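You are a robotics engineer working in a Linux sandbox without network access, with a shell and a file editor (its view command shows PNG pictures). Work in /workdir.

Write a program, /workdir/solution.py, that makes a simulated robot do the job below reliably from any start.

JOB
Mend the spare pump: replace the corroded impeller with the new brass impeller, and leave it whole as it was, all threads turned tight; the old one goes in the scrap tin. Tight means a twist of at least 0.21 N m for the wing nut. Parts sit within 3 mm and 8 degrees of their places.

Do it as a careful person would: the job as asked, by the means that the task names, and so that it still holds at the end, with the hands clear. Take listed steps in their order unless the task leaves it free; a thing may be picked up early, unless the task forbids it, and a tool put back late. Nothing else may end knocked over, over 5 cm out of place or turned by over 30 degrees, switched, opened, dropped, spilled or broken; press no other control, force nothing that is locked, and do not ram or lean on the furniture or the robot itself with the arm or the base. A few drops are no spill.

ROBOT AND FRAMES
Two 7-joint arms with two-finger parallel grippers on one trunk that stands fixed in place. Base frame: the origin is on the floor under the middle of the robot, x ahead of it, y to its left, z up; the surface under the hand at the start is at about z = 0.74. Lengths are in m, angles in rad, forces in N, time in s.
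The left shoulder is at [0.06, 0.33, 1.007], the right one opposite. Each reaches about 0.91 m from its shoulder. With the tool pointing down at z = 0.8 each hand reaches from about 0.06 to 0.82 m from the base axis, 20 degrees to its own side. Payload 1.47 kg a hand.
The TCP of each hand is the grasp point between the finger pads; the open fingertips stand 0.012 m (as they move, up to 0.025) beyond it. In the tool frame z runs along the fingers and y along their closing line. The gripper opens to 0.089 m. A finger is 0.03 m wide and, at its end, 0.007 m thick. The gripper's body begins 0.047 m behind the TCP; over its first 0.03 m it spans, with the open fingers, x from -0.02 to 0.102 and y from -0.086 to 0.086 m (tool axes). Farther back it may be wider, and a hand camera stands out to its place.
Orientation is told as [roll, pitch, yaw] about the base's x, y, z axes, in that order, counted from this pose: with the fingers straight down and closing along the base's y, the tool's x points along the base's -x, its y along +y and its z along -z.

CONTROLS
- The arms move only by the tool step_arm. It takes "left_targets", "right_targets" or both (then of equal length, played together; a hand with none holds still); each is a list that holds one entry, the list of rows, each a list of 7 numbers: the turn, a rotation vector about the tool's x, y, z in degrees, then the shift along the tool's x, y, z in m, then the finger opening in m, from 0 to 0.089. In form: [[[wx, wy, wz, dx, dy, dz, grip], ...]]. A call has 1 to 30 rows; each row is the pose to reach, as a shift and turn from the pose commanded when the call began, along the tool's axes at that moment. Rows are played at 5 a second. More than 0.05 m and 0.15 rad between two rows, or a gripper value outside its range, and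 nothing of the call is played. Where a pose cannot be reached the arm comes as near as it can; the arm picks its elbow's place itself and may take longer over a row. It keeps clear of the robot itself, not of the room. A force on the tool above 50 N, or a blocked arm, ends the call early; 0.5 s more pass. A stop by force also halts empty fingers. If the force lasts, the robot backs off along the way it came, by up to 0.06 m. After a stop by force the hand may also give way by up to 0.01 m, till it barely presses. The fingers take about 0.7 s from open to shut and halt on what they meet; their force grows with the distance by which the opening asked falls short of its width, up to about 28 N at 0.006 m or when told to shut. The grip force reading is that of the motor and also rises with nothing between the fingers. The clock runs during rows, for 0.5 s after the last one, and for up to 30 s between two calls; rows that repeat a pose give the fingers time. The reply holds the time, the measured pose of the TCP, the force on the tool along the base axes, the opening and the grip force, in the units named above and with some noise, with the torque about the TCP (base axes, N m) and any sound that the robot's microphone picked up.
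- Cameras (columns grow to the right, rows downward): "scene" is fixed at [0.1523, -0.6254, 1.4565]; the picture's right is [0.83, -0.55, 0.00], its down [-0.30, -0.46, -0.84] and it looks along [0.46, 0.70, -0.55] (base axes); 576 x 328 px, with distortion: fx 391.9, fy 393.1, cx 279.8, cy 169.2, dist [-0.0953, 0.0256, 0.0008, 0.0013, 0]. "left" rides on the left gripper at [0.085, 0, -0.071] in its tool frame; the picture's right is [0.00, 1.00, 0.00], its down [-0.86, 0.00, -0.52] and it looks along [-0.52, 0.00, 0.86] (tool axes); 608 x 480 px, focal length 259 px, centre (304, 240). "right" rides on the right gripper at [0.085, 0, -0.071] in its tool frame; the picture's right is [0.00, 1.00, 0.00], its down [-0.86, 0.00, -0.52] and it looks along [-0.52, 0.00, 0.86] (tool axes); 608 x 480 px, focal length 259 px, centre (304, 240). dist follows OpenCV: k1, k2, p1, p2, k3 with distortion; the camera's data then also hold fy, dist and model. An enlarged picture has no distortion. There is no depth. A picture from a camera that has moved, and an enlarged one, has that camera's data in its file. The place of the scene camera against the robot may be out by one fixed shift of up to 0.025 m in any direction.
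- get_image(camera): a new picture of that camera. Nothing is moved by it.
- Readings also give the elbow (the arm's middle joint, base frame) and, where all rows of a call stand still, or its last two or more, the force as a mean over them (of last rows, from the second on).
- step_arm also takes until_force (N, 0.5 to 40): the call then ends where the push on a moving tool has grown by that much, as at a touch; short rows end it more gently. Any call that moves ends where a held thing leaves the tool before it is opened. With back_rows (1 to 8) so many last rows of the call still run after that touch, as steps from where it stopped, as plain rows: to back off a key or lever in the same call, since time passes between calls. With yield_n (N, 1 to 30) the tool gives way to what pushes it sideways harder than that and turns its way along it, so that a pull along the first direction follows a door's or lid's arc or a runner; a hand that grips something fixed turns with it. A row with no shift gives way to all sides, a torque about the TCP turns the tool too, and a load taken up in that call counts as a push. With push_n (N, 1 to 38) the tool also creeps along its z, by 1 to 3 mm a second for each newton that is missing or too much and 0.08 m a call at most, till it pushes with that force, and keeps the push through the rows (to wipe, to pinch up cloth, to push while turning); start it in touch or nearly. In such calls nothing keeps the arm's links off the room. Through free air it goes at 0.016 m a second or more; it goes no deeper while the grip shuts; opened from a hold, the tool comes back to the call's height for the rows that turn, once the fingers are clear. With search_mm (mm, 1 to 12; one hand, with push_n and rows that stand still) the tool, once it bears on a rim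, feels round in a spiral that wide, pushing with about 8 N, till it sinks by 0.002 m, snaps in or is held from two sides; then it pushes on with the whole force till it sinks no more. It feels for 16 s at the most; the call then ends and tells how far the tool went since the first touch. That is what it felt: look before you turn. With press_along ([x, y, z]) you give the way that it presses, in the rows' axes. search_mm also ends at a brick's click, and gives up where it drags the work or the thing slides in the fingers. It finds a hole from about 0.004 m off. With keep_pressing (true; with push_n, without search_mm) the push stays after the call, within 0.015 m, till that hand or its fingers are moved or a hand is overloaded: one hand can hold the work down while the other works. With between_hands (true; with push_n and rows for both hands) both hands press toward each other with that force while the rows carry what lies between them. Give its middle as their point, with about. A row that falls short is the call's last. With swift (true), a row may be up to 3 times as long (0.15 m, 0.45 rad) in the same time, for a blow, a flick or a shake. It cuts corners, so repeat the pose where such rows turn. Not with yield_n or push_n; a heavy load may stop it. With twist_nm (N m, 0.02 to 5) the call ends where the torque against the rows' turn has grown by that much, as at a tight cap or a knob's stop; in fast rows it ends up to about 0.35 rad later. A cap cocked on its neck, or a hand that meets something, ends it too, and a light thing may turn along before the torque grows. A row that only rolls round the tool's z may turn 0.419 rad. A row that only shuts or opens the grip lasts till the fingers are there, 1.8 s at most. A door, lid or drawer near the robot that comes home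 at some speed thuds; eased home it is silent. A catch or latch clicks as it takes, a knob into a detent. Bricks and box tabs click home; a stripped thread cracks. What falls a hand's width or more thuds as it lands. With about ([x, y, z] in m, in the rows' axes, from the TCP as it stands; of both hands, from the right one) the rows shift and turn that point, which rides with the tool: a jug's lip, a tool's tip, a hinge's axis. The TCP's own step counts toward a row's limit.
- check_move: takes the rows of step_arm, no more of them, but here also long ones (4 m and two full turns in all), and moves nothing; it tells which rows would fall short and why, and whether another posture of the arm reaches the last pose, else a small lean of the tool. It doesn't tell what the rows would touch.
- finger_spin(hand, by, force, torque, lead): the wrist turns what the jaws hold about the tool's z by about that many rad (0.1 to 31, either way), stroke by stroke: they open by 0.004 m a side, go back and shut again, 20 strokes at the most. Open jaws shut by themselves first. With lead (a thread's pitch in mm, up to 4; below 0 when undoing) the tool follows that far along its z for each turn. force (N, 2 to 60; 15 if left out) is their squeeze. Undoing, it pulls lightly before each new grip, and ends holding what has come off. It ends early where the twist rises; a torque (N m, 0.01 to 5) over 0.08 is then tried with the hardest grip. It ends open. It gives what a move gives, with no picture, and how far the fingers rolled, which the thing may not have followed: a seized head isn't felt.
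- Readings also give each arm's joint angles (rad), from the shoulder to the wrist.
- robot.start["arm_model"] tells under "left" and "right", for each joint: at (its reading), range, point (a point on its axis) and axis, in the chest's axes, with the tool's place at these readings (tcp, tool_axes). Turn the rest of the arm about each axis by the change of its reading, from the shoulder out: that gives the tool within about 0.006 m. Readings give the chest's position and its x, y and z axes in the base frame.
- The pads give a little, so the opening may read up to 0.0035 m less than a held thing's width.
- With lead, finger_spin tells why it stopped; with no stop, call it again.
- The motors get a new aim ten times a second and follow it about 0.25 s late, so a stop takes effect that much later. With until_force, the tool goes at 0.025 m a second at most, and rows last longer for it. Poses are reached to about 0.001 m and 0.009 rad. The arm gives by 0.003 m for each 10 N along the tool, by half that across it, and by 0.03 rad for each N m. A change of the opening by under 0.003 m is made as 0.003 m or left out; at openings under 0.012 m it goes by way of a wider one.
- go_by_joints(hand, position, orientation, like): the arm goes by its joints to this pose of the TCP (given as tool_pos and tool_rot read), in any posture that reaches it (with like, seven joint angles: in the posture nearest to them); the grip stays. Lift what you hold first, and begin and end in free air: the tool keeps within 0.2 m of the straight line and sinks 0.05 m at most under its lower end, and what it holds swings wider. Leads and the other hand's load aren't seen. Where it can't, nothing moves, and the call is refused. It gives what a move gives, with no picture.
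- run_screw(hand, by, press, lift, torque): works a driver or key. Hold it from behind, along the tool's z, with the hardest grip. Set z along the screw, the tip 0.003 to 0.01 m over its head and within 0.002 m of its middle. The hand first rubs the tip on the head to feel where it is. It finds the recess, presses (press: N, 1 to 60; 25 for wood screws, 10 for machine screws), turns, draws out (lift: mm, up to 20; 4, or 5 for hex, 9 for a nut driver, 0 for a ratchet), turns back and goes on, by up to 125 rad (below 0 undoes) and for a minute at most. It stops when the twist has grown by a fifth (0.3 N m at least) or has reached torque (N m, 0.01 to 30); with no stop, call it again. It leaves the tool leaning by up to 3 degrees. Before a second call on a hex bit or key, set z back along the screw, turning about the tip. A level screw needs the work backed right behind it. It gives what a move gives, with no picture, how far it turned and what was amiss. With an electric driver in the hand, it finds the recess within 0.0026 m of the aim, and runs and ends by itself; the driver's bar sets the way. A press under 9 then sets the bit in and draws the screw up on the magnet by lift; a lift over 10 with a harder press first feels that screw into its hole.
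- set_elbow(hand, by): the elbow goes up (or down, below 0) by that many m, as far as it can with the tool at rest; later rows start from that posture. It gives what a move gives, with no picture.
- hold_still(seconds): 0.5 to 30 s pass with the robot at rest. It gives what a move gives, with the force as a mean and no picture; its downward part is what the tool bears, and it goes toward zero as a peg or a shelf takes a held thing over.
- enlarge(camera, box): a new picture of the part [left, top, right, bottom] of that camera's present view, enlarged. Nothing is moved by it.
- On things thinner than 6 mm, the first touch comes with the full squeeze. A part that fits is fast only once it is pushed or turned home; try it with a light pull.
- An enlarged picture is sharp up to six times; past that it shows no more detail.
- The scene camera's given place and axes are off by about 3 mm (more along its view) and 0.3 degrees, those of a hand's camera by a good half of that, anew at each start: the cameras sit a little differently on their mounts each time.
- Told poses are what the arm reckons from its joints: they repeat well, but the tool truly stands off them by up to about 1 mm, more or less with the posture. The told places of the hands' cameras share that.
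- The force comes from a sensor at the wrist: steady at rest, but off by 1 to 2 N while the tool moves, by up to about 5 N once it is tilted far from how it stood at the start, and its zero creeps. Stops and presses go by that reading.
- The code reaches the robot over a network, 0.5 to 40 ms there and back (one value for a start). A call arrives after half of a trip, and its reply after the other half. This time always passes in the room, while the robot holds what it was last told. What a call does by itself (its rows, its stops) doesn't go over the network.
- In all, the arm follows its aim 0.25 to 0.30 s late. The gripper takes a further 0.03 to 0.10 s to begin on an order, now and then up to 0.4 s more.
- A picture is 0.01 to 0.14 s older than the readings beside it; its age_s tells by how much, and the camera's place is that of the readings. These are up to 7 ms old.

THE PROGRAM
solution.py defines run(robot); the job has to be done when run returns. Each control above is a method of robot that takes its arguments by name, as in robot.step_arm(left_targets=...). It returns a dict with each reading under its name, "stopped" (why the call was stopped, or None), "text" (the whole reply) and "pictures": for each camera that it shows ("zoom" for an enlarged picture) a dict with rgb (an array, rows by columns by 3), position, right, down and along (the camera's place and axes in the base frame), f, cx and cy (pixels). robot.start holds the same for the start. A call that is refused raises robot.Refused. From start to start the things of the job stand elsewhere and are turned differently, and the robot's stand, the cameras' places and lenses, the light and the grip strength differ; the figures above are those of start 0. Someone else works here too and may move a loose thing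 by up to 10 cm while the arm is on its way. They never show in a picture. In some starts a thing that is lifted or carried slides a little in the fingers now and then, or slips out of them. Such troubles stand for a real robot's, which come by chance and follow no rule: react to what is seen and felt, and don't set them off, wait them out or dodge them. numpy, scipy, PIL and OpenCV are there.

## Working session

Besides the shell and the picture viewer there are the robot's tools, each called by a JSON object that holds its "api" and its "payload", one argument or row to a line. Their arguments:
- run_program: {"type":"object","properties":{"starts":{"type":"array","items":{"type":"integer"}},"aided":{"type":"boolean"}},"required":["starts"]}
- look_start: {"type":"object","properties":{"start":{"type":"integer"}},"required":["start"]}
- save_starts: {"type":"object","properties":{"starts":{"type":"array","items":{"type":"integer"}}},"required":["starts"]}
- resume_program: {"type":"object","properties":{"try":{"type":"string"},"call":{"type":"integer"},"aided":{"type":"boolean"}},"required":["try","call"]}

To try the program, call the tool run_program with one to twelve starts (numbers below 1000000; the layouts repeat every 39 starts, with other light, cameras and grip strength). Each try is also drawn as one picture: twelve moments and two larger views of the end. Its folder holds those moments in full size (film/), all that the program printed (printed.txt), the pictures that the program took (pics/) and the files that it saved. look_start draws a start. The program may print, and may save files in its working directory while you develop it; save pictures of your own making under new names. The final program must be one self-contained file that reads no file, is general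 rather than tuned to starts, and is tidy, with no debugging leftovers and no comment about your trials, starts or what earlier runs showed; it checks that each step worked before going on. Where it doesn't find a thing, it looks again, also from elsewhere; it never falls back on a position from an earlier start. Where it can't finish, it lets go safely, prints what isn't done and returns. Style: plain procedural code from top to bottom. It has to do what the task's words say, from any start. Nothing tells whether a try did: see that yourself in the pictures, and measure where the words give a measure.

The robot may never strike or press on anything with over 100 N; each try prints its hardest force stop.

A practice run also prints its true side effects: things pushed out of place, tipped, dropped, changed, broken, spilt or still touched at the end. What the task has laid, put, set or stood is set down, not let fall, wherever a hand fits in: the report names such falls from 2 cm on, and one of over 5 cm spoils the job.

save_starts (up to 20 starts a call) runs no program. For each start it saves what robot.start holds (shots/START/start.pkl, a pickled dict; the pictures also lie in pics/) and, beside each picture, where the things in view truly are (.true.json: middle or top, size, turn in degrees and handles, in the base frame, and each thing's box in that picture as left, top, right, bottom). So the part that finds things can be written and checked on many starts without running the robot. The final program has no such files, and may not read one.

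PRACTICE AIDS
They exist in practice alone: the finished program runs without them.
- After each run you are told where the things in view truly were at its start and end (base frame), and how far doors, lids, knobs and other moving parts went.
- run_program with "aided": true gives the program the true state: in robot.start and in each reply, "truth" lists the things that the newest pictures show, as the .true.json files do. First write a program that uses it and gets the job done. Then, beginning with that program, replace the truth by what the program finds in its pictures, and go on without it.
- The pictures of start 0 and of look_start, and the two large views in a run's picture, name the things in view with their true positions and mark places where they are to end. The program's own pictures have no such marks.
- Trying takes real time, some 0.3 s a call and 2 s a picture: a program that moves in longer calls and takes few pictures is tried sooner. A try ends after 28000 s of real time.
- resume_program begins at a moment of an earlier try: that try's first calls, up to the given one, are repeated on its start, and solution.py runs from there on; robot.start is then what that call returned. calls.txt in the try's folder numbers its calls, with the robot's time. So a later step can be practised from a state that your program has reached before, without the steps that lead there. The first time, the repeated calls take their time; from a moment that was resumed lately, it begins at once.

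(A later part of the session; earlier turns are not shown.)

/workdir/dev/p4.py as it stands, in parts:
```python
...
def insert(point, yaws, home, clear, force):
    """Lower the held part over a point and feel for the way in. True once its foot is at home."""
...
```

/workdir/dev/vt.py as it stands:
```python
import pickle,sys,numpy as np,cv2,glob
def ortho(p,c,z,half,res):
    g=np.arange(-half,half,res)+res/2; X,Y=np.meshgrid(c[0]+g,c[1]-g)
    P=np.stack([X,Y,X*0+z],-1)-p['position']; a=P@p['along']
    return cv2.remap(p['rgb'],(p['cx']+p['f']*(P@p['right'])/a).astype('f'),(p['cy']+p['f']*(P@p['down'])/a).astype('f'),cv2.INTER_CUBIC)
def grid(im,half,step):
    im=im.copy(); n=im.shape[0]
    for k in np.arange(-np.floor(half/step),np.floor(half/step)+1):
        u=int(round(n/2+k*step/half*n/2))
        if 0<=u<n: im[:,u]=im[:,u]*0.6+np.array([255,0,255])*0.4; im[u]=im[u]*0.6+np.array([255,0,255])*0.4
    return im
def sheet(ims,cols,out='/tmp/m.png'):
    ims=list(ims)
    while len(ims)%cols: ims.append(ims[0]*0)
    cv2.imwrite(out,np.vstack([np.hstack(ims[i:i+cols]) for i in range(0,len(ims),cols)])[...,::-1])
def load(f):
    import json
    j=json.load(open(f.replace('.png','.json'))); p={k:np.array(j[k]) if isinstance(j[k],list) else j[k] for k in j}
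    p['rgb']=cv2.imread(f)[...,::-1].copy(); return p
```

```bash
cd /workdir && ls runs/021_start16 runs/021_start16/pics | head -80; grep -n "" runs/021_start16/trace.txt | sed -n 60,140p | cut -c1-220
```

```text
runs/021_start16:
calls.txt
film
film.png
pics
printed.txt
solution.py
trace.txt

runs/021_start16/pics:
000_left.json
000_left.png
000_right.json
000_right.png
000_scene.json
000_scene.png
005_left.json
005_left.png
006_zoom.json
006_zoom.png
007_zoom.json
007_zoom.png
008_zoom.json
008_zoom.png
011_zoom.json
011_zoom.png
015_zoom.json
015_zoom.png
024_left.json
024_left.png
025_left.json
025_left.png
027_zoom.json
027_zoom.png
032_zoom.json
032_zoom.png
076_left.json
076_left.png
079_zoom.json
079_zoom.png
080_left.json
080_left.png
081_left.json
081_left.png
082_zoom.json
082_zoom.png
083_zoom.json
083_zoom.png
084_zoom.json
084_zoom.png
085_zoom.json
085_zoom.png
087_left.json
087_left.png
088_zoom.json
088_zoom.png
089_zoom.json
089_zoom.png
090_zoom.json
090_zoom.png
091_zoom.json
091_zoom.png
094_left.json
094_left.png
095_zoom.json
095_zoom.png
096_zoom.json
096_zoom.png
097_zoom.json
097_zoom.png
098_zoom.json
098_zoom.png
100_left.json
100_left.png
101_zoom.json
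101_zoom.png
102_zoom.json
102_zoom.png
103_zoom.json
103_zoom.png
60:   #41 t88 l n11  p 0.7115 0.0471 0.8901 l -0.017 -0.033 y 1.108 F 0.2 0.4 -0.3 Mz 0.01 w 0.0039 q 0.4 -0.1 -1.65 
61:   #42 t90 l n8  p 0.7114 0.0467 0.8907 l -0.007 -0.037 y -2.032 F -0.5 -0.6 -3.5 Mz -0.03 w 0.0039 q 0.6 -0.5 1.39 
62:   #43 t94 l n11  p 0.7118 0.0471 0.8901 l -0.020 -0.039 y 1.108 F 1.4 0.3 -0.3 Mz 0.00 w 0.0039 q 0.5 -0.1 -1.66 
63:   #44 t97 l n8  p 0.7111 0.0463 0.8907 l -0.013 -0.041 y 4.248 F -0.2 -1.7 -3.6 Mz -0.02 w 0.0039 q 0.6 -0.6 1.37 
64:   #45 t101 l n11  p 0.7112 0.0465 0.8908 l -0.018 -0.036 y 7.389 F 0.9 0.3 0.0 Mz -0.03 w 0.0039 q 0.5 -0.2 -1.67 
65:   #46 t103 l n8  p 0.7115 0.0469 0.8913 l -0.009 -0.040 y -2.028 F 0.4 0.1 -4.0 Mz -0.03 w 0.0039 q 0.6 -0.5 1.40 
66:   #47 t107 l n11  p 0.7113 0.0463 0.8914 l -0.016 -0.036 y 7.390 F 0.6 0.1 0.1 Mz 0.03 w 0.0039 q 0.5 -0.1 -1.66 
67:   #48 t109 l n8  p 0.7117 0.0469 0.8919 l -0.012 -0.039 y -2.032 F 0.1 0.3 -4.3 Mz -0.01 w 0.0039 q 0.6 -0.5 1.39 
68:   #49 t113 l n11  p 0.7115 0.0465 0.8914 l -0.017 -0.035 y 1.110 F 0.6 0.0 0.2 Mz -0.01 w 0.0039 q 0.5 -0.1 -1.66 
69:   #50 t115 l n8  p 0.7116 0.0467 0.8920 l -0.010 -0.040 y -2.033 F 0.0 0.4 -5.5 Mz -0.02 w 0.0039 q 0.6 -0.6 1.37 
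70:   #51 t119 l n11  p 0.7114 0.0464 0.8920 l -0.015 -0.034 y 7.389 F -0.7 0.5 -0.3 Mz -0.03 w 0.0039 q 0.4 -0.1 -1.65 
71:   #52 t121 l n8  p 0.7109 0.0468 0.8953 l -0.019 -0.038 y -2.030 F 0.0 0.6 0.0 Mz 0.00 w 0.0039 q 0.6 -0.5 1.39 
72:   > lift left first wing nut (0.0000,0.0000) 8.0000
73:    #53 t124 l n16 {'until_force': 8.0} p 0.7115 0.0459 0.9232 l -0.028 -0.068 y 4.250 F 0.3 0.2 -0.2 Mz -0.01 w 0.0000 q 0.6 -0.5 1.39 STOP 10: the held thing left the tool; the commanded pose is heard: thud
74:    ! lift Dropped the first wing nut slipped out of the fingers
75:   ! unscrew Dropped the first wing nut slipped out of the fingers
76:  ! take_off Dropped the first wing nut slipped out of the fingers
77: > take_off first wing nut
78:  > choose_berth first wing nut [0.5109 0.2406]
79:   #54 t125 l n1  p 0.7116 0.0455 0.9497 l -0.034 -0.088 y 4.252 F 0.5 0.3 0.1 Mz 0.00 w 0.0000 q 0.6 -0.5 1.40 
80:   #55 t127 l n7  p 0.5133 0.2458 1.0400 l 0.000 -0.000 y 4.248 F -0.2 0.4 -0.3 Mz 0.01 w 0.0000 q 0.9 -0.7 1.33 
81:   #56 get_image {'camera': 'left'}
82:  > fetch first wing nut
83:   > find left first wing nut
84:    #57 t130 l n7  p 0.6450 0.0024 0.9509 l -0.002 0.003 y 3.724 F 0.4 0.7 -0.4 Mz 0.00 w 0.0000 q 0.7 -0.5 0.96 
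85:    #58 enlarge {'camera': 'left', 'box': [253, 48, 354, 128]}
86:    fit [0.7082 0.0458 0.7395 5.2183] score 0.24 TRUE [0.769, 0.008, 0.747] foot 0.735 yaw 62 tilt 90
87:    > search left first wing nut
88:     #59 get_image {'camera': 'left'}
89:     #60 get_image {'camera': 'left'}
90:     #61 enlarge {'camera': 'left', 'box': [251, 51, 353, 131]}
91:     fit [0.7204 0.0548 0.7395 4.4371] score 0.12 TRUE [0.769, 0.008, 0.747] foot 0.735 yaw 62 tilt 90
92:     #62 enlarge {'camera': 'left', 'box': [287, 29, 388, 109]}
93:     fit [0.7427 0.0299 0.7395 5.6246] score 0.11 TRUE [0.769, 0.008, 0.747] foot 0.735 yaw 62 tilt 90
94:     #63 enlarge {'camera': 'left', 'box': [230, 86, 332, 166]}
95:     fit [0.6608 0.0486 0.7395 2.9058] score 0.14 TRUE [0.618, 0.1, 0.884] foot 0.874 yaw -90 tilt 0
96:     #64 enlarge {'camera': 'left', 'box': [245, 0, 347, 80]}
97:     fit [0.7454 0.0795 0.7395 3.1402] score 0.20 TRUE [0.769, 0.008, 0.747] foot 0.735 yaw 62 tilt 90
98:     #65 t134 l n7  p 0.4633 0.2244 1.0394 l -0.001 0.002 y 3.724 F 0.2 0.5 -0.3 Mz 0.00 w 0.0000 q 1.0 -0.6 0.97 
99:     #66 get_image {'camera': 'left'}
100:     #67 enlarge {'camera': 'left', 'box': [469, 73, 570, 153]}
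101:     fit [0.6666 0.0132 0.7395 5.2105] score 0.15 TRUE [0.618, 0.1, 0.884] foot 0.874 yaw -90 tilt 0
102:     #68 enlarge {'camera': 'left', 'box': [429, 60, 530, 140]}
103:     fit [0.6340 0.0791 0.7395 5.1090] score 0.15 TRUE [0.618, 0.1, 0.884] foot 0.874 yaw -90 tilt 0
104:     #69 enlarge {'camera': 'left', 'box': [434, 93, 535, 173]}
105:     fit [0.6190 0.0259 0.7395 3.1402] score 0.23 TRUE [0.618, 0.1, 0.884] foot 0.874 yaw -90 tilt 0
106:     #70 enlarge {'camera': 'left', 'box': [415, 85, 517, 165]}
107:     fit [0.6043 0.0576 0.7395 4.7183] score 0.11 TRUE [0.618, 0.1, 0.884] foot 0.874 yaw -90 tilt 0
108:     #71 t138 l n5  p 0.6951 0.2468 1.0394 l 0.002 0.000 y 3.204 F 0.1 0.4 -0.3 Mz 0.01 w 0.0000 q 0.4 -0.6 0.05 
109:     #72 get_image {'camera': 'left'}
110:     #73 enlarge {'camera': 'left', 'box': [412, 101, 513, 181]}
111:     fit [0.7312 0.0259 0.7395 3.1090] score 0.18 TRUE [0.769, 0.008, 0.747] foot 0.735 yaw 62 tilt 90
112:     #74 enlarge {'camera': 'left', 'box': [416, 87, 517, 167]}
113:     fit [0.7391 0.0261 0.7395 3.1402] score 0.18 TRUE [0.769, 0.008, 0.747] foot 0.735 yaw 62 tilt 90
114:     #75 enlarge {'camera': 'left', 'box': [383, 78, 485, 158]}
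115:     fit [0.7537 0.0854 0.7395 4.7183] score 0.24 TRUE [0.769, 0.008, 0.747] foot 0.735 yaw 62 tilt 90
116:     #76 enlarge {'camera': 'left', 'box': [348, 132, 449, 212]}
117:     fit [0.6717 0.1042 0.7395 4.5621] score 0.15 TRUE [0.618, 0.1, 0.884] foot 0.874 yaw -90 tilt 0
118:     #77 t141 l n6  p 0.7110 -0.0006 1.0397 l 0.024 -0.346 y 3.207 F 0.1 0.5 -0.2 Mz -0.03 w 0.0000 q 0.8 -0.7 0.44 
119:     #78 get_image {'camera': 'left'}
120:     #79 enlarge {'camera': 'left', 'box': [236, 156, 338, 236]}
121:     fit [0.7431 0.0280 0.7395 5.6949] score 0.12 TRUE [0.769, 0.008, 0.747] foot 0.735 yaw 62 tilt 90
122:     #80 enlarge {'camera': 'left', 'box': [202, 158, 303, 238]}
123:     fit [0.7367 0.0844 0.7395 2.9605] score 0.15 TRUE [0.711, 0.154, 0.884] foot 0.874 yaw -90 tilt 0
124:     #81 enlarge {'camera': 'left', 'box': [216, 214, 317, 294]}
125:     fit [0.6616 0.0549 0.7395 2.8511] score 0.17 TRUE [0.618, 0.1, 0.884] foot 0.874 yaw -90 tilt 0
126:     #82 enlarge {'camera': 'left', 'box': [250, 139, 352, 219]}
127:     fit [0.7750 0.0026 0.7395 4.2574] score 0.12 TRUE [0.769, 0.008, 0.747] foot 0.735 yaw 62 tilt 90
128:     #83 t144 l n7  p 0.4048 -0.0027 1.0393 l 0.001 -0.002 y 3.204 F -0.1 0.5 -0.4 Mz 0.00 w 0.0000 q 1.5 -0.7 0.83 
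129:     #84 get_image {'camera': 'left'}
130:     #85 enlarge {'camera': 'left', 'box': [211, 211, 312, 291]}
131:     fit [0.2213 0.0656 0.7395 4.7340] score 0.18 TRUE [0.618, 0.1, 0.884] foot 0.874 yaw -90 tilt 0
132:     #86 enlarge {'camera': 'left', 'box': [193, 210, 294, 290]}
133:     fit [0.2218 0.0994 0.7395 4.7105] score 0.17 TRUE [0.618, 0.1, 0.884] foot 0.874 yaw -90 tilt 0
134:     #87 enlarge {'camera': 'left', 'box': [175, 209, 276, 289]}
135:     fit [0.2218 0.1314 0.7395 4.7105] score 0.16 TRUE [0.618, 0.1, 0.884] foot 0.874 yaw -90 tilt 0
136:     #88 enlarge {'camera': 'left', 'box': [275, 214, 377, 294]}
137:     fit [0.2216 -0.0604 0.7395 4.7105] score 0.17 TRUE [0.618, 0.1, 0.884] foot 0.874 yaw -90 tilt 0
138:     #89 t148 l n10  p 0.4051 0.4461 1.0398 l 0.001 0.000 y 3.206 F 0.3 0.6 -0.2 Mz 0.01 w 0.0000 q 1.1 -0.9 0.36 
139:     #90 get_image {'camera': 'left'}
140:     #91 enlarge {'camera': 'left', 'box': [419, 221, 520, 301]}
```

View /workdir/runs/021_start16/film.png

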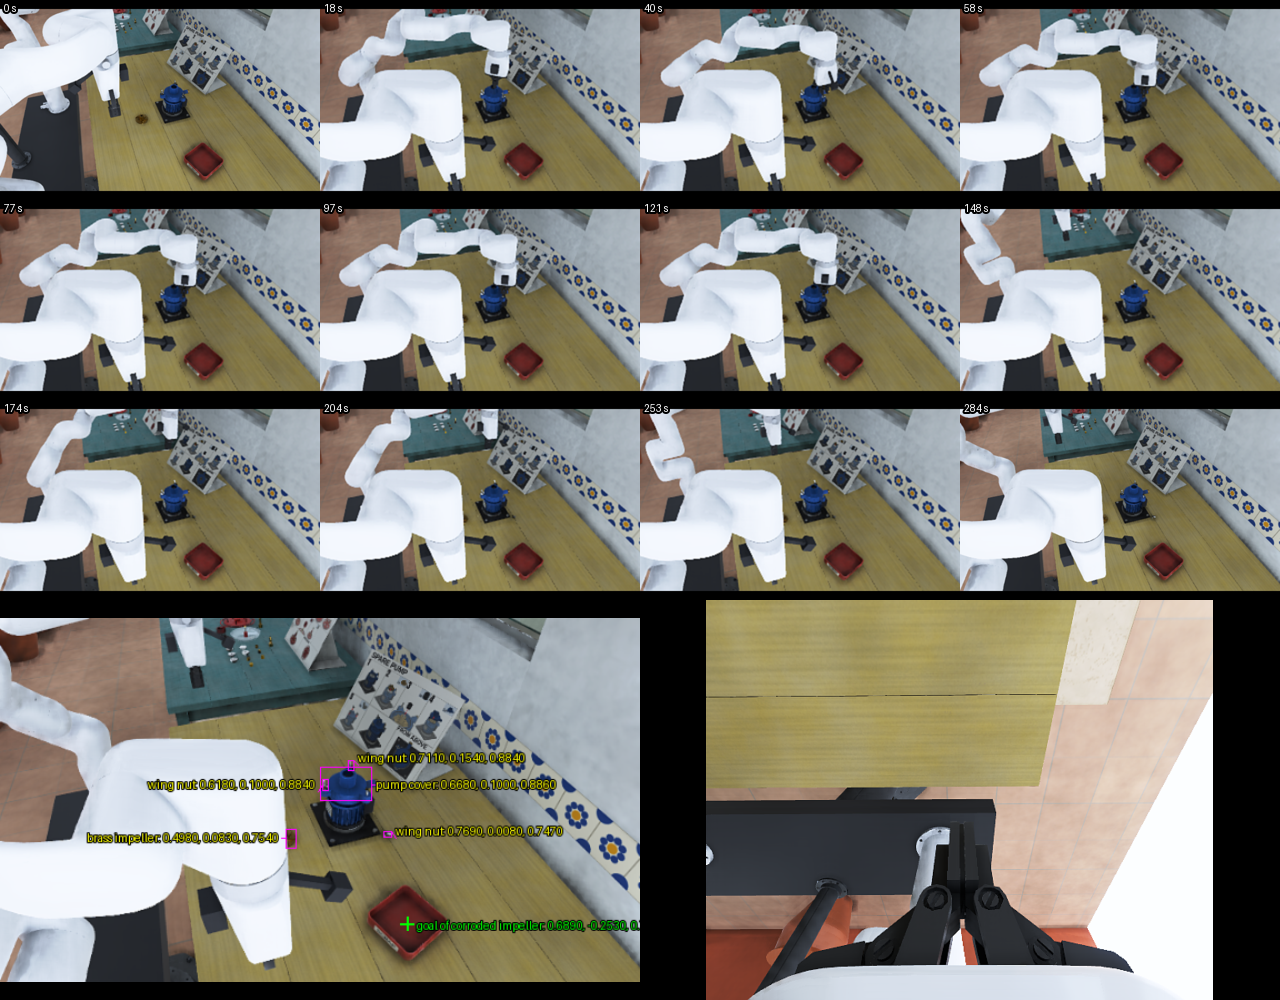

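```bash
cd /workdir && ls runs/021_start16/pics | wc -l; cat runs/021_start16/calls.txt | sed -n 50,70p | cut -c1-200; for f in runs/0{13,15,19,21}*/printed.txt; do echo "== $f"; cat $f | cut -c1-150 | sort | uniq -c | head -8; done 2>/dev/null | head -170
```

```text
382
50 115.2 s step_arm
51 119.2 s step_arm
52 121.4 s step_arm
53 123.9 s step_arm
54 124.8 s step_arm
55 127.0 s step_arm
56 127.0 s get_image
57 129.9 s step_arm
58 129.9 s enlarge
59 130.1 s get_image
60 130.5 s get_image
61 130.8 s enlarge
62 131.0 s enlarge
63 131.2 s enlarge
64 131.4 s enlarge
65 134.3 s step_arm
66 134.4 s get_image
67 134.7 s enlarge
68 134.9 s enlarge
69 135.1 s enlarge
70 135.2 s enlarge
== runs/013_start11/printed.txt
      1 brass impeller [ 4.831e-01  2.459e-01  9.500e-01 -3.500e-03 -2.400e-03  2.944e+00] [ 0.0004  0.0003  0.     -0.0035 -0.0024 -0.0006] [1.883, 0.564, -1
      1 brass impeller full [ 4.831e-01  2.459e-01  9.500e-01 -3.500e-03 -2.400e-03  2.944e+00] [ 0.0004  0.0003  0.     -0.0035 -0.0024 -0.0006] [1.883, 0.56
      1 easy 2.8597916402858465
      1 pump0 [ 0.7038  0.2812  0.9506 -0.0014  0.0025  1.292 ] [ 0.0003 -0.0005  0.0006 -0.0014  0.0025  0.0022] [0.524, 0.789, -0.82, 1.075, 0.55, 1.482, -2
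      1 pump1 [ 5.982e-01  2.232e-01  9.501e-01 -4.700e-03 -1.800e-03  2.859e+00] [-0.0001 -0.0005  0.0001 -0.0047 -0.0018 -0.0008] [1.204, 0.641, -1.328, 1.6
      1 pump2 [ 6.5650e-01  1.1800e-01  9.5020e-01 -3.6000e-03  2.1000e-03  4.4282e+00] [ 0.0003 -0.0004  0.0002 -0.0036  0.0021 -0.0016] [1.004, 0.976, -1.32
      1 pumpfull [ 5.982e-01  2.232e-01  9.501e-01 -4.700e-03 -1.800e-03  2.859e+00] [-0.0001 -0.0005  0.0001 -0.0047 -0.0018 -0.0008] [1.204, 0.641, -1.328, 
      1 scrap tin [ 5.307e-01 -6.630e-02  9.501e-01 -2.700e-03  8.000e-04 -2.634e+00] [-0.0001  0.0002  0.0001 -0.0027  0.0008 -0.0025] [0.321, 0.234, 0.213, 
== runs/013_start12/printed.txt
      1 brass impeller [ 5.136e-01  4.004e-01  9.498e-01 -2.600e-03  3.600e-03 -2.984e+00] [-0.0004  0.0004 -0.0002 -0.0026  0.0036  0.0043] [-1.552, -0.171, 
      1 brass impeller full [ 5.136e-01  4.004e-01  9.498e-01 -2.600e-03  3.600e-03 -2.984e+00] [-0.0004  0.0004 -0.0002 -0.0026  0.0036  0.0043] [-1.552, -0.
      1 easy -2.7052443918790505
      1 pump0 [ 5.9420e-01  3.2680e-01  9.5000e-01 -1.0000e-04 -2.2000e-03 -4.2742e+00] [ 0.0001 -0.0002  0.     -0.0001 -0.0022  0.0011] [-2.262, -0.353, 2.1
      1 pump1 [ 5.527e-01  2.142e-01  9.508e-01 -8.000e-04  1.800e-03 -2.705e+00] [-0.0003  0.0001  0.0008 -0.0008  0.0018  0.0002] [-1.747, -0.361, 1.827, 1.
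      1 pump2 [ 0.666   0.1733  0.9496  0.0028  0.0035 -1.134 ] [ 0.0001  0.0003 -0.0004  0.0028  0.0035  0.0012] [-2.211, -0.902, 1.904, 1.204, 0.833, 1.557,
      1 pumpfull [ 5.527e-01  2.142e-01  9.508e-01 -8.000e-04  1.800e-03 -2.705e+00] [-0.0003  0.0001  0.0008 -0.0008  0.0018  0.0002] [-1.747, -0.361, 1.827,
      1 scrap tin [ 5.412e-01 -9.580e-02  9.499e-01 -5.400e-03  1.800e-03 -2.684e+00] [-0.0004  0.0003 -0.0001 -0.0054  0.0018  0.0053] [0.314, 0.218, 0.155, 
== runs/013_start14/printed.txt
      1 brass impeller [ 4.329e-01 -1.165e-01  9.500e-01  1.000e-04  5.800e-03 -2.620e+00] [-0.0004 -0.0002  0.      0.0001  0.0058  0.0014] [0.471, -0.131, 0
      1 brass impeller full [ 4.329e-01 -1.165e-01  9.500e-01  1.000e-04  5.800e-03 -2.620e+00] [-0.0004 -0.0002  0.      0.0001  0.0058  0.0014] [0.471, -0.1
      1 easy -2.950860215683301
      1 pump0 [ 6.1370e-01  1.8300e-01  9.5000e-01 -4.3000e-03  1.2000e-03 -4.5192e+00] [-0.0001 -0.0005  0.     -0.0043  0.0012  0.0017] [-2.243, -0.459, 2.3
      1 pump1 [ 5.465e-01  8.420e-02  9.503e-01 -1.800e-03 -1.400e-03 -2.951e+00] [-0.      0.0003  0.0003 -0.0018 -0.0014 -0.0001] [-1.751, -0.469, 2.016, 1.
      1 pump2 [ 0.6463  0.0172  0.9494  0.0029 -0.0045 -1.382 ] [ 0.0003  0.0006 -0.0006  0.0029 -0.0045 -0.0011] [-2.185, -0.991, 2.014, 0.892, 0.855, 1.632,
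      1 pumpfull [ 5.465e-01  8.420e-02  9.503e-01 -1.800e-03 -1.400e-03 -2.951e+00] [-0.      0.0003  0.0003 -0.0018 -0.0014 -0.0001] [-1.751, -0.469, 2.016,
      1 scrap tin [ 6.528e-01 -2.613e-01  9.503e-01 -2.100e-03  8.000e-04 -3.024e+00] [ 0.0002 -0.0004  0.0003 -0.0021  0.0008  0.0014] [0.225, 0.438, -0.141,
== runs/013_start18/printed.txt
      1 brass impeller [ 0.5651  0.2252  0.9505 -0.0045  0.003   2.936 ] [-0.0007  0.0008  0.0005 -0.0045  0.003   0.0003] [0.951, 0.211, -0.815, 1.833, 0.171
      1 brass impeller full [ 0.5651  0.2252  0.9505 -0.0045  0.003   2.936 ] [-0.0007  0.0008  0.0005 -0.0045  0.003   0.0003] [0.951, 0.211, -0.815, 1.833, 
      1 easy 2.6619235689627665
      1 pump0 [ 6.692e-01  1.259e-01  9.500e-01  9.000e-04 -2.700e-03  1.093e+00] [ 0.      0.0005  0.      0.0009 -0.0027  0.0011] [0.552, 0.656, -0.37, 1.13
      1 pump1 [ 5.548e-01  8.990e-02  9.499e-01 -9.000e-04 -1.800e-03  2.663e+00] [ 0.0003  0.0007 -0.0001 -0.0009 -0.0018  0.0011] [1.042, 0.326, -0.686, 1.6
      1 pump2 [ 5.9070e-01 -2.4600e-02  9.4950e-01  1.4000e-03  2.7000e-03  4.2312e+00] [ 0.      0.0008 -0.0005  0.0014  0.0027 -0.0007] [1.056, 0.749, -0.80
      1 pumpfull [ 5.548e-01  8.990e-02  9.499e-01 -9.000e-04 -1.800e-03  2.663e+00] [ 0.0003  0.0007 -0.0001 -0.0009 -0.0018  0.0011] [1.042, 0.326, -0.686, 
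      1 scrap tin [ 4.800e-01 -2.138e-01  9.504e-01  1.400e-03  2.500e-03 -2.873e+00] [-0.     -0.0001  0.0004  0.0014  0.0025 -0.0015] [0.559, -0.119, -0.278
== runs/013_start2/printed.txt
      1 brass impeller [ 3.9040e-01  2.5450e-01  9.5020e-01  1.1000e-03 -4.3000e-03 -3.3672e+00] [ 0.0002  0.0005  0.0002  0.0011 -0.0043  0.0003] [-0.634, -0
      1 brass impeller full [ 3.9040e-01  2.5450e-01  9.5020e-01  1.1000e-03 -4.3000e-03 -3.3672e+00] [ 0.0002  0.0005  0.0002  0.0011 -0.0043  0.0003] [-0.63
      1 easy -2.7261627027277266
      1 pump0 [ 5.9550e-01  2.7870e-01  9.5000e-01  1.0000e-03  2.6000e-03 -4.2952e+00] [-0.0001  0.001   0.      0.001   0.0026  0.001 ] [-2.199, -0.368, 2.1
      1 pump1 [ 5.525e-01  1.659e-01  9.500e-01 -9.000e-04 -4.000e-04 -2.725e+00] [ 0.0003  0.0002  0.     -0.0009 -0.0004  0.0012] [-1.726, -0.422, 1.866, 1.
      1 pump2 [ 0.6641  0.1228  0.9492  0.0038  0.0038 -1.159 ] [-0.0001  0.0006 -0.0008  0.0038  0.0038 -0.0028] [-2.199, -0.942, 1.92, 1.105, 0.859, 1.592, 
      1 pumpfull [ 5.525e-01  1.659e-01  9.500e-01 -9.000e-04 -4.000e-04 -2.725e+00] [ 0.0003  0.0002  0.     -0.0009 -0.0004  0.0012] [-1.726, -0.422, 1.866,
      1 scrap tin [ 3.6220e-01  1.0580e-01  9.4960e-01  4.0000e-04 -2.8000e-03 -3.7802e+00] [-0.0005  0.0002 -0.0004  0.0004 -0.0028 -0.0008] [-0.457, -0.583,
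== runs/013_start20/printed.txt
      1 brass impeller [ 0.4088 -0.1582  0.9496  0.     -0.     -2.688 ] [ 0.0001  0.0003 -0.0004  0.     -0.     -0.0035] [0.36, -0.276, 0.089, 2.302, 0.026,
      1 brass impeller full [ 0.4088 -0.1582  0.9496  0.     -0.     -2.688 ] [ 0.0001  0.0003 -0.0004  0.     -0.     -0.0035] [0.36, -0.276, 0.089, 2.302, 0
      1 easy 2.601641338481707
      1 pump0 [ 6.741e-01  1.231e-01  9.503e-01 -1.000e-03 -1.700e-03  1.031e+00] [ 0.0005  0.0001  0.0003 -0.001  -0.0017 -0.0006] [0.766, 0.791, -0.808, 1.0
      1 pump1 [ 5.572e-01  9.350e-02  9.503e-01 -3.300e-03 -1.500e-03  2.603e+00] [ 0.0001 -0.0002  0.0003 -0.0033 -0.0015  0.0014] [1.435, 0.623, -1.299, 1.6
      1 pump2 [ 5.8600e-01 -2.2600e-02  9.5010e-01  5.5000e-03  1.4000e-03  4.1702e+00] [-0.0003  0.0003  0.0001  0.0055  0.0014 -0.0014] [1.248, 0.969, -1.30
      1 pumpfull [ 5.572e-01  9.350e-02  9.503e-01 -3.300e-03 -1.500e-03  2.603e+00] [ 0.0001 -0.0002  0.0003 -0.0033 -0.0015  0.0014] [1.435, 0.623, -1.299, 
      1 scrap tin [ 0.7441 -0.0313  0.9504  0.0911 -0.2025 -2.7278] [-0.     -0.0006  0.0004  0.0029 -0.0009  0.0014] [0.382, 0.935, 0.075, 0.688, -0.063, 1.2
== runs/013_start23/printed.txt
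      1 brass impeller [ 0.6695  0.1853  0.9497  0.     -0.      2.908 ] [ 0.0002  0.0006 -0.0003  0.     -0.      0.0004] [0.923, 0.935, -1.293, 1.201, 0.887
      1 brass impeller full [ 0.6695  0.1853  0.9497  0.     -0.      2.908 ] [ 0.0002  0.0006 -0.0003  0.     -0.      0.0004] [0.923, 0.935, -1.293, 1.201, 
      1 easy 2.7137558088892444
      1 pump0 [ 6.649e-01  2.280e-01  9.492e-01 -1.000e-03  2.600e-03  1.147e+00] [-0.0003  0.0006 -0.0008 -0.001   0.0026  0.0032] [0.827, 0.738, -1.038, 1.3
      1 pump1 [ 5.526e-01  1.852e-01  9.495e-01  1.800e-03 -8.000e-04  2.714e+00] [-0.     -0.     -0.0005  0.0018 -0.0008  0.0002] [1.489, 0.726, -1.56, 1.80
      1 pump2 [5.9400e-01 7.3100e-02 9.4910e-01 2.7000e-03 1.0000e-03 4.2832e+00] [-0.0007  0.0004 -0.0009  0.0027  0.001  -0.0006] [1.314, 1.026, -1.545, 1.3
      1 pumpfull [ 5.526e-01  1.852e-01  9.495e-01  1.800e-03 -8.000e-04  2.714e+00] [-0.     -0.     -0.0005  0.0018 -0.0008  0.0002] [1.489, 0.726, -1.56, 1
      1 scrap tin [ 5.118e-01 -1.006e-01  9.495e-01 -2.700e-03  9.000e-04 -2.674e+00] [-0.0004  0.0008 -0.0005 -0.0027  0.0009 -0.0005] [0.403, 0.12, 0.072, 1
== runs/013_start31/printed.txt
      1 brass impeller [ 6.318e-01 -1.063e-01  9.496e-01 -1.100e-03 -2.600e-03 -2.765e+00] [-0.0001 -0.0003 -0.0004 -0.0011 -0.0026  0.0029] [0.761, 0.56, -0.
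      1 brass impeller full [ 6.318e-01 -1.063e-01  9.496e-01 -1.100e-03 -2.600e-03 -2.765e+00] [-0.0001 -0.0003 -0.0004 -0.0011 -0.0026  0.0029] [0.761, 0.56
      1 easy 2.7300362246956977
      1 pump0 [ 0.7141  0.1778  0.9499  0.     -0.      1.157 ] [ 0.0002 -0.0001 -0.0001  0.     -0.     -0.003 ] [0.508, 0.885, -0.651, 0.824, 0.489, 1.55, -
      1 pump1 [ 6.021e-01  1.341e-01  9.502e-01 -1.600e-03 -3.700e-03  2.728e+00] [-0.      0.0001  0.0002 -0.0016 -0.0037 -0.002 ] [1.162, 0.607, -1.105, 1.5
      1 pump2 [ 6.4570e-01  2.2300e-02  9.4960e-01  2.8000e-03 -1.2000e-03  4.3042e+00] [-0.0002  0.0001 -0.0004  0.0028 -0.0012  0.0041] [0.958, 0.976, -1.11
      1 pumpfull [ 6.021e-01  1.341e-01  9.502e-01 -1.600e-03 -3.700e-03  2.728e+00] [-0.      0.0001  0.0002 -0.0016 -0.0037 -0.002 ] [1.162, 0.607, -1.105, 
      1 scrap tin [ 5.553e-01 -2.868e-01  9.501e-01  5.000e-04 -5.000e-03 -3.051e+00] [-0.     -0.0003  0.0001  0.0005 -0.005   0.0025] [0.759, 0.106, -0.7, 1
== runs/013_start32/printed.txt
      1 brass impeller [ 6.2410e-01  4.7700e-02  9.4970e-01  2.7000e-03  9.0000e-04 -3.6042e+00] [ 0.0001 -0.0004 -0.0003  0.0027  0.0009  0.0011] [-2.166, -0
      1 brass impeller full [ 6.2410e-01  4.7700e-02  9.4970e-01  2.7000e-03  9.0000e-04 -3.6042e+00] [ 0.0001 -0.0004 -0.0003  0.0027  0.0009  0.0011] [-2.16
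      1 easy -2.8752578540935065
      1 pump0 [ 0.608   0.2327  0.9494  0.     -0.     -4.4472] [ 0.0004  0.0007 -0.0006  0.     -0.     -0.0019] [-2.227, -0.417, 2.244, 1.644, 0.34, 1.246, 
      1 pump1 [ 5.487e-01  1.278e-01  9.496e-01 -1.900e-03 -5.000e-04 -2.878e+00] [ 0.0007  0.0001 -0.0004 -0.0019 -0.0005 -0.0027] [-1.747, -0.412, 1.965, 1.
      1 pump2 [ 6.517e-01  6.810e-02  9.488e-01  1.200e-03  3.400e-03 -1.309e+00] [-0.0006  0.0001 -0.0012  0.0012  0.0034 -0.0037] [-2.166, -0.942, 1.979, 1.
      1 pumpfull [ 5.487e-01  1.278e-01  9.496e-01 -1.900e-03 -5.000e-04 -2.878e+00] [ 0.0007  0.0001 -0.0004 -0.0019 -0.0005 -0.0027] [-1.747, -0.412, 1.965,
      1 scrap tin [ 3.398e-01 -1.129e-01  9.498e-01  1.900e-03  4.000e-03 -2.482e+00] [-0.      0.0002 -0.0002  0.0019  0.004   0.    ] [0.22, -0.429, 0.389, 
== runs/013_start37/printed.txt
      1 brass impeller [6.784e-01 2.544e-01 9.501e-01 6.000e-04 5.000e-03 3.018e+00] [-0.0002  0.0001  0.0001  0.0006  0.005  -0.0022] [0.812, 0.902, -1.253, 
      1 brass impeller full [6.784e-01 2.544e-01 9.501e-01 6.000e-04 5.000e-03 3.018e+00] [-0.0002  0.0001  0.0001  0.0006  0.005  -0.0022] [0.812, 0.902, -1.
      1 easy 2.9074137214995153
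      1 pump0 [0.6495 0.3327 0.9495 0.0026 0.0025 1.337 ] [-0.0001 -0.     -0.0005  0.0026  0.0025 -0.0004] [0.714, 0.618, -1.002, 1.456, 0.52, 1.354, -2.119]
      1 pump1 [ 5.471e-01  2.697e-01  9.496e-01 -3.600e-03 -2.200e-03  2.904e+00] [-0.0003 -0.     -0.0004 -0.0036 -0.0022 -0.0034] [1.445, 0.632, -1.609, 1.9
      1 pump2 [ 6.0960e-01  1.6750e-01  9.5010e-01  1.9000e-03 -5.0000e-04  4.4772e+00] [-0.0006  0.0002  0.0001  0.0019 -0.0005 -0.0002] [1.234, 0.977, -1.55
      1 pumpfull [ 5.471e-01  2.697e-01  9.496e-01 -3.600e-03 -2.200e-03  2.904e+00] [-0.0003 -0.     -0.0004 -0.0036 -0.0022 -0.0034] [1.445, 0.632, -1.609, 
      1 scrap tin [ 6.222e-01 -7.110e-02  9.498e-01 -1.900e-03 -3.100e-03 -2.707e+00] [ 0.0004  0.0004 -0.0002 -0.0019 -0.0031  0.0032] [0.429, 0.52, 0.003, 1
== runs/013_start6/printed.txt
      1 brass impeller [ 3.976e-01  1.053e-01  9.497e-01 -8.000e-04  6.000e-04  2.559e+00] [-0.0006  0.0002 -0.0003 -0.0008  0.0006  0.0041] [2.351, 0.661, -1
      1 brass impeller full [ 3.976e-01  1.053e-01  9.497e-01 -8.000e-04  6.000e-04  2.559e+00] [-0.0006  0.0002 -0.0003 -0.0008  0.0006  0.0041] [2.351, 0.66
      1 easy 2.696361298340908
      1 pump0 [7.162e-01 1.771e-01 9.500e-01 2.700e-03 9.000e-04 1.126e+00] [-0.0004  0.0003  0.      0.0027  0.0009 -0.0004] [0.546, 0.941, -0.803, 0.778, 0.
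      1 pump1 [ 6.027e-01  1.365e-01  9.499e-01 -2.700e-03 -9.000e-04  2.695e+00] [-0.0006 -0.0001 -0.0001 -0.0027 -0.0009 -0.0014] [1.236, 0.74, -1.292, 1.51
      1 pump2 [ 6.4310e-01  2.3400e-02  9.4950e-01 -3.1000e-03 -1.8000e-03  4.2672e+00] [-0.0002  0.0001 -0.0005 -0.0031 -0.0018  0.0008] [1.011, 1.042, -1.29
      1 pumpfull [ 6.027e-01  1.365e-01  9.499e-01 -2.700e-03 -9.000e-04  2.695e+00] [-0.0006 -0.0001 -0.0001 -0.0027 -0.0009 -0.0014] [1.236, 0.74, -1.292, 1
      1 scrap tin [ 5.110e-01 -1.361e-01  9.496e-01 -5.300e-03  2.100e-03 -2.735e+00] [ 0.0002  0.0004 -0.0004 -0.0053  0.0021  0.0011] [0.59, 0.07, -0.187, 1
== runs/013_start7/printed.txt
      1 brass impeller [ 0.6784 -0.0866  0.95    0.     -0.     -2.766 ] [ 0.0005 -0.0004  0.      0.     -0.     -0.0001] [0.571, 0.787, -0.389, 0.92, 0.272,
      1 brass impeller full [ 0.6784 -0.0866  0.95    0.     -0.     -2.766 ] [ 0.0005 -0.0004  0.      0.     -0.     -0.0001] [0.571, 0.787, -0.389, 0.92, 0
      1 easy 2.5759560167879583
      1 pump0 [ 0.6756  0.1719  0.9501 -0.0017  0.0011  1.007 ] [ 0.0001  0.0001  0.0001 -0.0017  0.0011  0.001 ] [0.831, 0.833, -1.044, 1.15, 0.696, 1.508, -
      1 pump1 [ 5.585e-01  1.459e-01  9.501e-01 -1.100e-03 -1.700e-03  2.579e+00] [ 0.0003  0.0003  0.0001 -0.0011 -0.0017  0.003 ] [1.477, 0.801, -1.545, 1.7
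      1 pump2 [ 5.8430e-01  2.8600e-02  9.5060e-01 -2.1000e-03 -3.4000e-03  4.1472e+00] [-0.0001  0.0004  0.0006 -0.0021 -0.0034  0.0012] [1.337, 1.068, -1.56
      1 pumpfull [ 5.585e-01  1.459e-01  9.501e-01 -1.100e-03 -1.700e-03  2.579e+00] [ 0.0003  0.0003  0.0001 -0.0011 -0.0017  0.003 ] [1.477, 0.801, -1.545, 
      1 scrap tin [ 4.176e-01 -6.240e-02  9.501e-01  3.200e-03  2.400e-03 -2.498e+00] [-0.0003 -0.0005  0.0001  0.0032  0.0024  0.0009] [0.935, -0.082, -0.286
== runs/015_start0/printed.txt
      1 Not done: take off the first wing nut; take off the second wing nut; take off the third wing nut; take off the cover; take off the shaft cap; put the 
      1 The left hand is not clear: the left arm did not get to its pose
      1 the left arm did not get to its pose; giving up
      5 the left arm did not get to its pose; trying again
== runs/015_start20/printed.txt
      1 Not done: take off the cover; take off the shaft cap; put the corroded impeller in the tin; fit the brass impeller; fit the shaft cap; fit the cover; 
      1 The left hand is not clear: the left hand can't get the cover to its place
      2 the left hand can't get the cover to its place; giving up
     10 the left hand can't get the cover to its place; trying again
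== runs/015_start23/printed.txt
      1 Not done: take off the second wing nut; take off the third wing nut; take off the cover; take off the shaft cap; put the corroded impeller in the tin;
      3 row 1 steps farther than a row can; nothing moved; trying again
      2 the left arm was stopped on its way: stopped in row 2 (left hand): the force on the tool passed its limit at 50 N (the readings are from after the sto
      1 the left arm was stopped on its way: stopped in row 2 (left hand): the held thing left the tool; the commanded pose is now the measured one; giving up
== runs/015_start6/printed.txt
      1 Not done: tighten the second wing nut; tighten the third wing nut
      1 The left hand is not clear: the left arm did not get to its pose
      1 the left arm did not get to its pose; giving up
      4 the left arm did not get to its pose; trying again
      1 the left hand can't get at the shaft cap; trying again
      1 the second wing nut slipped out of the fingers; trying again
== runs/019_start0/printed.txt
      1 The pump is mended.
== runs/019_start11/printed.txt
      1 Not done: fit the shaft cap; fit the cover; tighten the first wing nut; tighten the second wing nut; tighten the third wing nut
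      1 The left hand is not clear: the left arm did not get to its pose
      2 the left arm did not get to its pose; giving up
     10 the left arm did not get to its pose; trying again
== runs/019_start13/printed.txt
      1 The pump is mended.
      1 the brass impeller does not go on the shaft; trying again
== runs/019_start16/printed.txt
      1 Not done: tighten the first wing nut; tighten the second wing nut; tighten the third wing nut
      1 The left hand is not clear: the left arm did not get to its pose
      2 the left arm did not get to its pose; giving up
     10 the left arm did not get to its pose; trying again
== runs/019_start2/printed.txt
      1 Not done: take off the cover; take off the shaft cap; put the corroded impeller in the tin; fit the brass impeller; fit the shaft cap; fit the cover; 
      1 there is no room for the cover; giving up
      5 there is no room for the cover; trying again
== runs/019_start20/printed.txt
      1 The pump is mended.
== runs/019_start23/printed.txt
      1 Not done: fit the brass impeller; fit the shaft cap; fit the cover; tighten the first wing nut; tighten the second wing nut; tighten the third wing nu
      1 no hand can get at the brass impeller; giving up
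      5 no hand can get at the brass impeller; trying again
== runs/019_start3/printed.txt
      1 Not done: tighten the second wing nut; tighten the third wing nut
      1 row 3 steps farther than a row can; nothing moved; trying again
      1 the brass impeller does not go on the shaft; trying again
      1 the fingers missed the second wing nut; giving up
      4 the fingers missed the second wing nut; trying again
== runs/019_start31/printed.txt
      1 Not done: fit the brass impeller; fit the shaft cap; fit the cover; tighten the first wing nut; tighten the second wing nut; tighten the third wing nu
      1 The left hand is not clear: the left arm did not get to its pose
      1 the corroded impeller slipped out of the fingers; trying again
      1 the left arm did not get to its pose; giving up
      5 the left arm did not get to its pose; trying again
== runs/019_start37/printed.txt
      1 Not done: fit the brass impeller; fit the shaft cap; fit the cover; tighten the first wing nut; tighten the second wing nut; tighten the third wing nu
      1 the fingers missed the brass impeller; giving up
```

```bash
cd /workdir && cat > /tmp/a.py <<'E'
import sys; sys.path.insert(0,'dev')
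from vt import *
ims=[]
for f in sorted(glob.glob('runs/021_start16/pics/*_zoom.png')+glob.glob('runs/021_start16/pics/*_left.png')):
    p=load(f); c=np.array([.769,.008,.747]); o=c-p['position']; d=o@p['along']
    u=p['cx']+p['f']*(o@p['right'])/d; v=p['cy']+p['f']*(o@p['down'])/d
    if int(f.split('/')[-1][:3])>70 and 30<u<570 and 30<v<450 and len(ims)<8:
        print(f,p['position'].round(3),round(p['f']))
        ims.append(cv2.resize(p['rgb'],(400,316)) if 'left' in f else cv2.resize(ortho(p,c,.747,.04,.0002),(400,316)))
sheet(ims,4)
E
python3 /tmp/a.py; ls shots/16 shots/16/pics; python3 -c "
import json;print(json.dumps(json.load(open('/workdir/shots/16/pics/000_scene.true.json')))[:1500])"
```

```text
runs/021_start16/pics/076_left.png [0.552 0.322 1.135] 259
runs/021_start16/pics/080_left.png [0.717 0.049 1.046] 259
runs/021_start16/pics/081_left.png [0.717 0.049 1.046] 259
runs/021_start16/pics/083_zoom.png [0.717 0.049 1.046] 1553
runs/021_start16/pics/094_left.png [0.78  0.252 1.135] 259
runs/021_start16/pics/095_zoom.png [0.78  0.252 1.135] 1553
runs/021_start16/pics/096_zoom.png [0.78  0.252 1.135] 1553
runs/021_start16/pics/100_left.png [0.758 0.002 1.158] 259
shots/16:
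pics
start.pkl

shots/16/pics:
000_left.json
000_left.png
000_left.true.json
000_right.json
000_right.png
000_right.true.json
000_scene.json
000_scene.png
000_scene.true.json
{"time_s": 0.0, "things": [{"name": "brass impeller", "centre": [0.498, 0.083, 0.754], "size": [0.068, 0.068, 0.028], "yaw": -137.0, "tilt": 0, "foot_top_z": [0.74, 0.768], "box": [244, 189, 266, 207]}, {"name": "pump cover", "centre": [0.668, 0.1, 0.886], "size": [0.132, 0.124, 0.04], "yaw": -90.0, "tilt": 0, "foot_top_z": [0.866, 0.906], "box": [288, 134, 334, 164]}, {"name": "wing nut", "centre": [0.618, 0.1, 0.884], "size": [0.031, 0.015, 0.019], "yaw": -90.0, "tilt": 0, "foot_top_z": [0.874, 0.893], "box": [290, 145, 295, 155]}, {"name": "wing nut", "centre": [0.711, 0.046, 0.884], "size": [0.031, 0.015, 0.019], "yaw": -90.0, "tilt": 0, "foot_top_z": [0.874, 0.893], "box": [327, 150, 333, 160]}, {"name": "wing nut", "centre": [0.711, 0.154, 0.884], "size": [0.031, 0.015, 0.019], "yaw": -90.0, "tilt": 0, "foot_top_z": [0.874, 0.893], "box": [313, 128, 318, 137]}, {"name": "scrap tin", "top": [0.689, -0.253, 0.744], "size": [0.124, 0.124], "yaw": -69.0}]}
```

View /tmp/m.png

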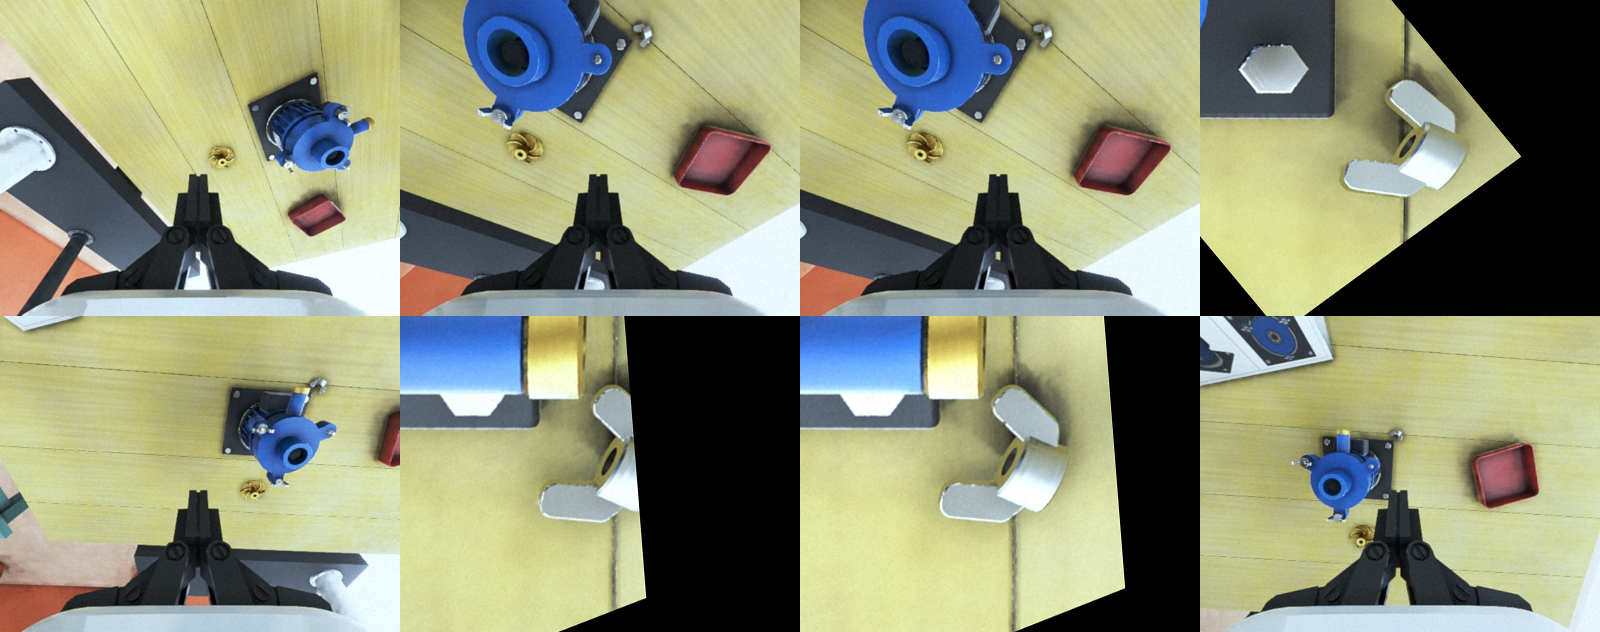

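```bash
cd /workdir && cat > /tmp/a.py <<'E'
import sys; sys.path.insert(0,'dev')
from vt import *
ims=[]
def ortho2(p,c,z,half,res,ang):
    g=np.arange(-half,half,res)+res/2; U,V=np.meshgrid(g,-g)
    X=c[0]+U*np.cos(ang)-V*np.sin(ang); Y=c[1]+U*np.sin(ang)+V*np.cos(ang)
    P=np.stack([X,Y,X*0+z],-1)-p['position']; a=P@p['along']
    return cv2.remap(p['rgb'],(p['cx']+p['f']*(P@p['right'])/a).astype('f'),(p['cy']+p['f']*(P@p['down'])/a).astype('f'),cv2.INTER_CUBIC)
for f in sorted(glob.glob('runs/021_start16/pics/*_zoom.png')):
    p=load(f); c=np.array([.769,.008,.747]); o=c-p['position']; d=o@p['along']
    u=p['cx']+p['f']*(o@p['right'])/d; v=p['cy']+p['f']*(o@p['down'])/d
    if int(f.split('/')[-1][:3])>70 and 80<u<520 and 80<v<400 and len(ims)<2 and np.hypot(*o[:2])<.07 and (not ims or p['position'][2]>1.1):
        print(f,p['position'].round(3),round(p['f']))
        ims.append(grid(ortho2(p,c,.7475,.025,.00007,np.radians(62)),.025,.005))
sheet(ims,2)
E
python3 /tmp/a.py
```

```text
runs/021_start16/pics/083_zoom.png [0.717 0.049 1.046] 1553
runs/021_start16/pics/101_zoom.png [0.758 0.002 1.158] 1543
```

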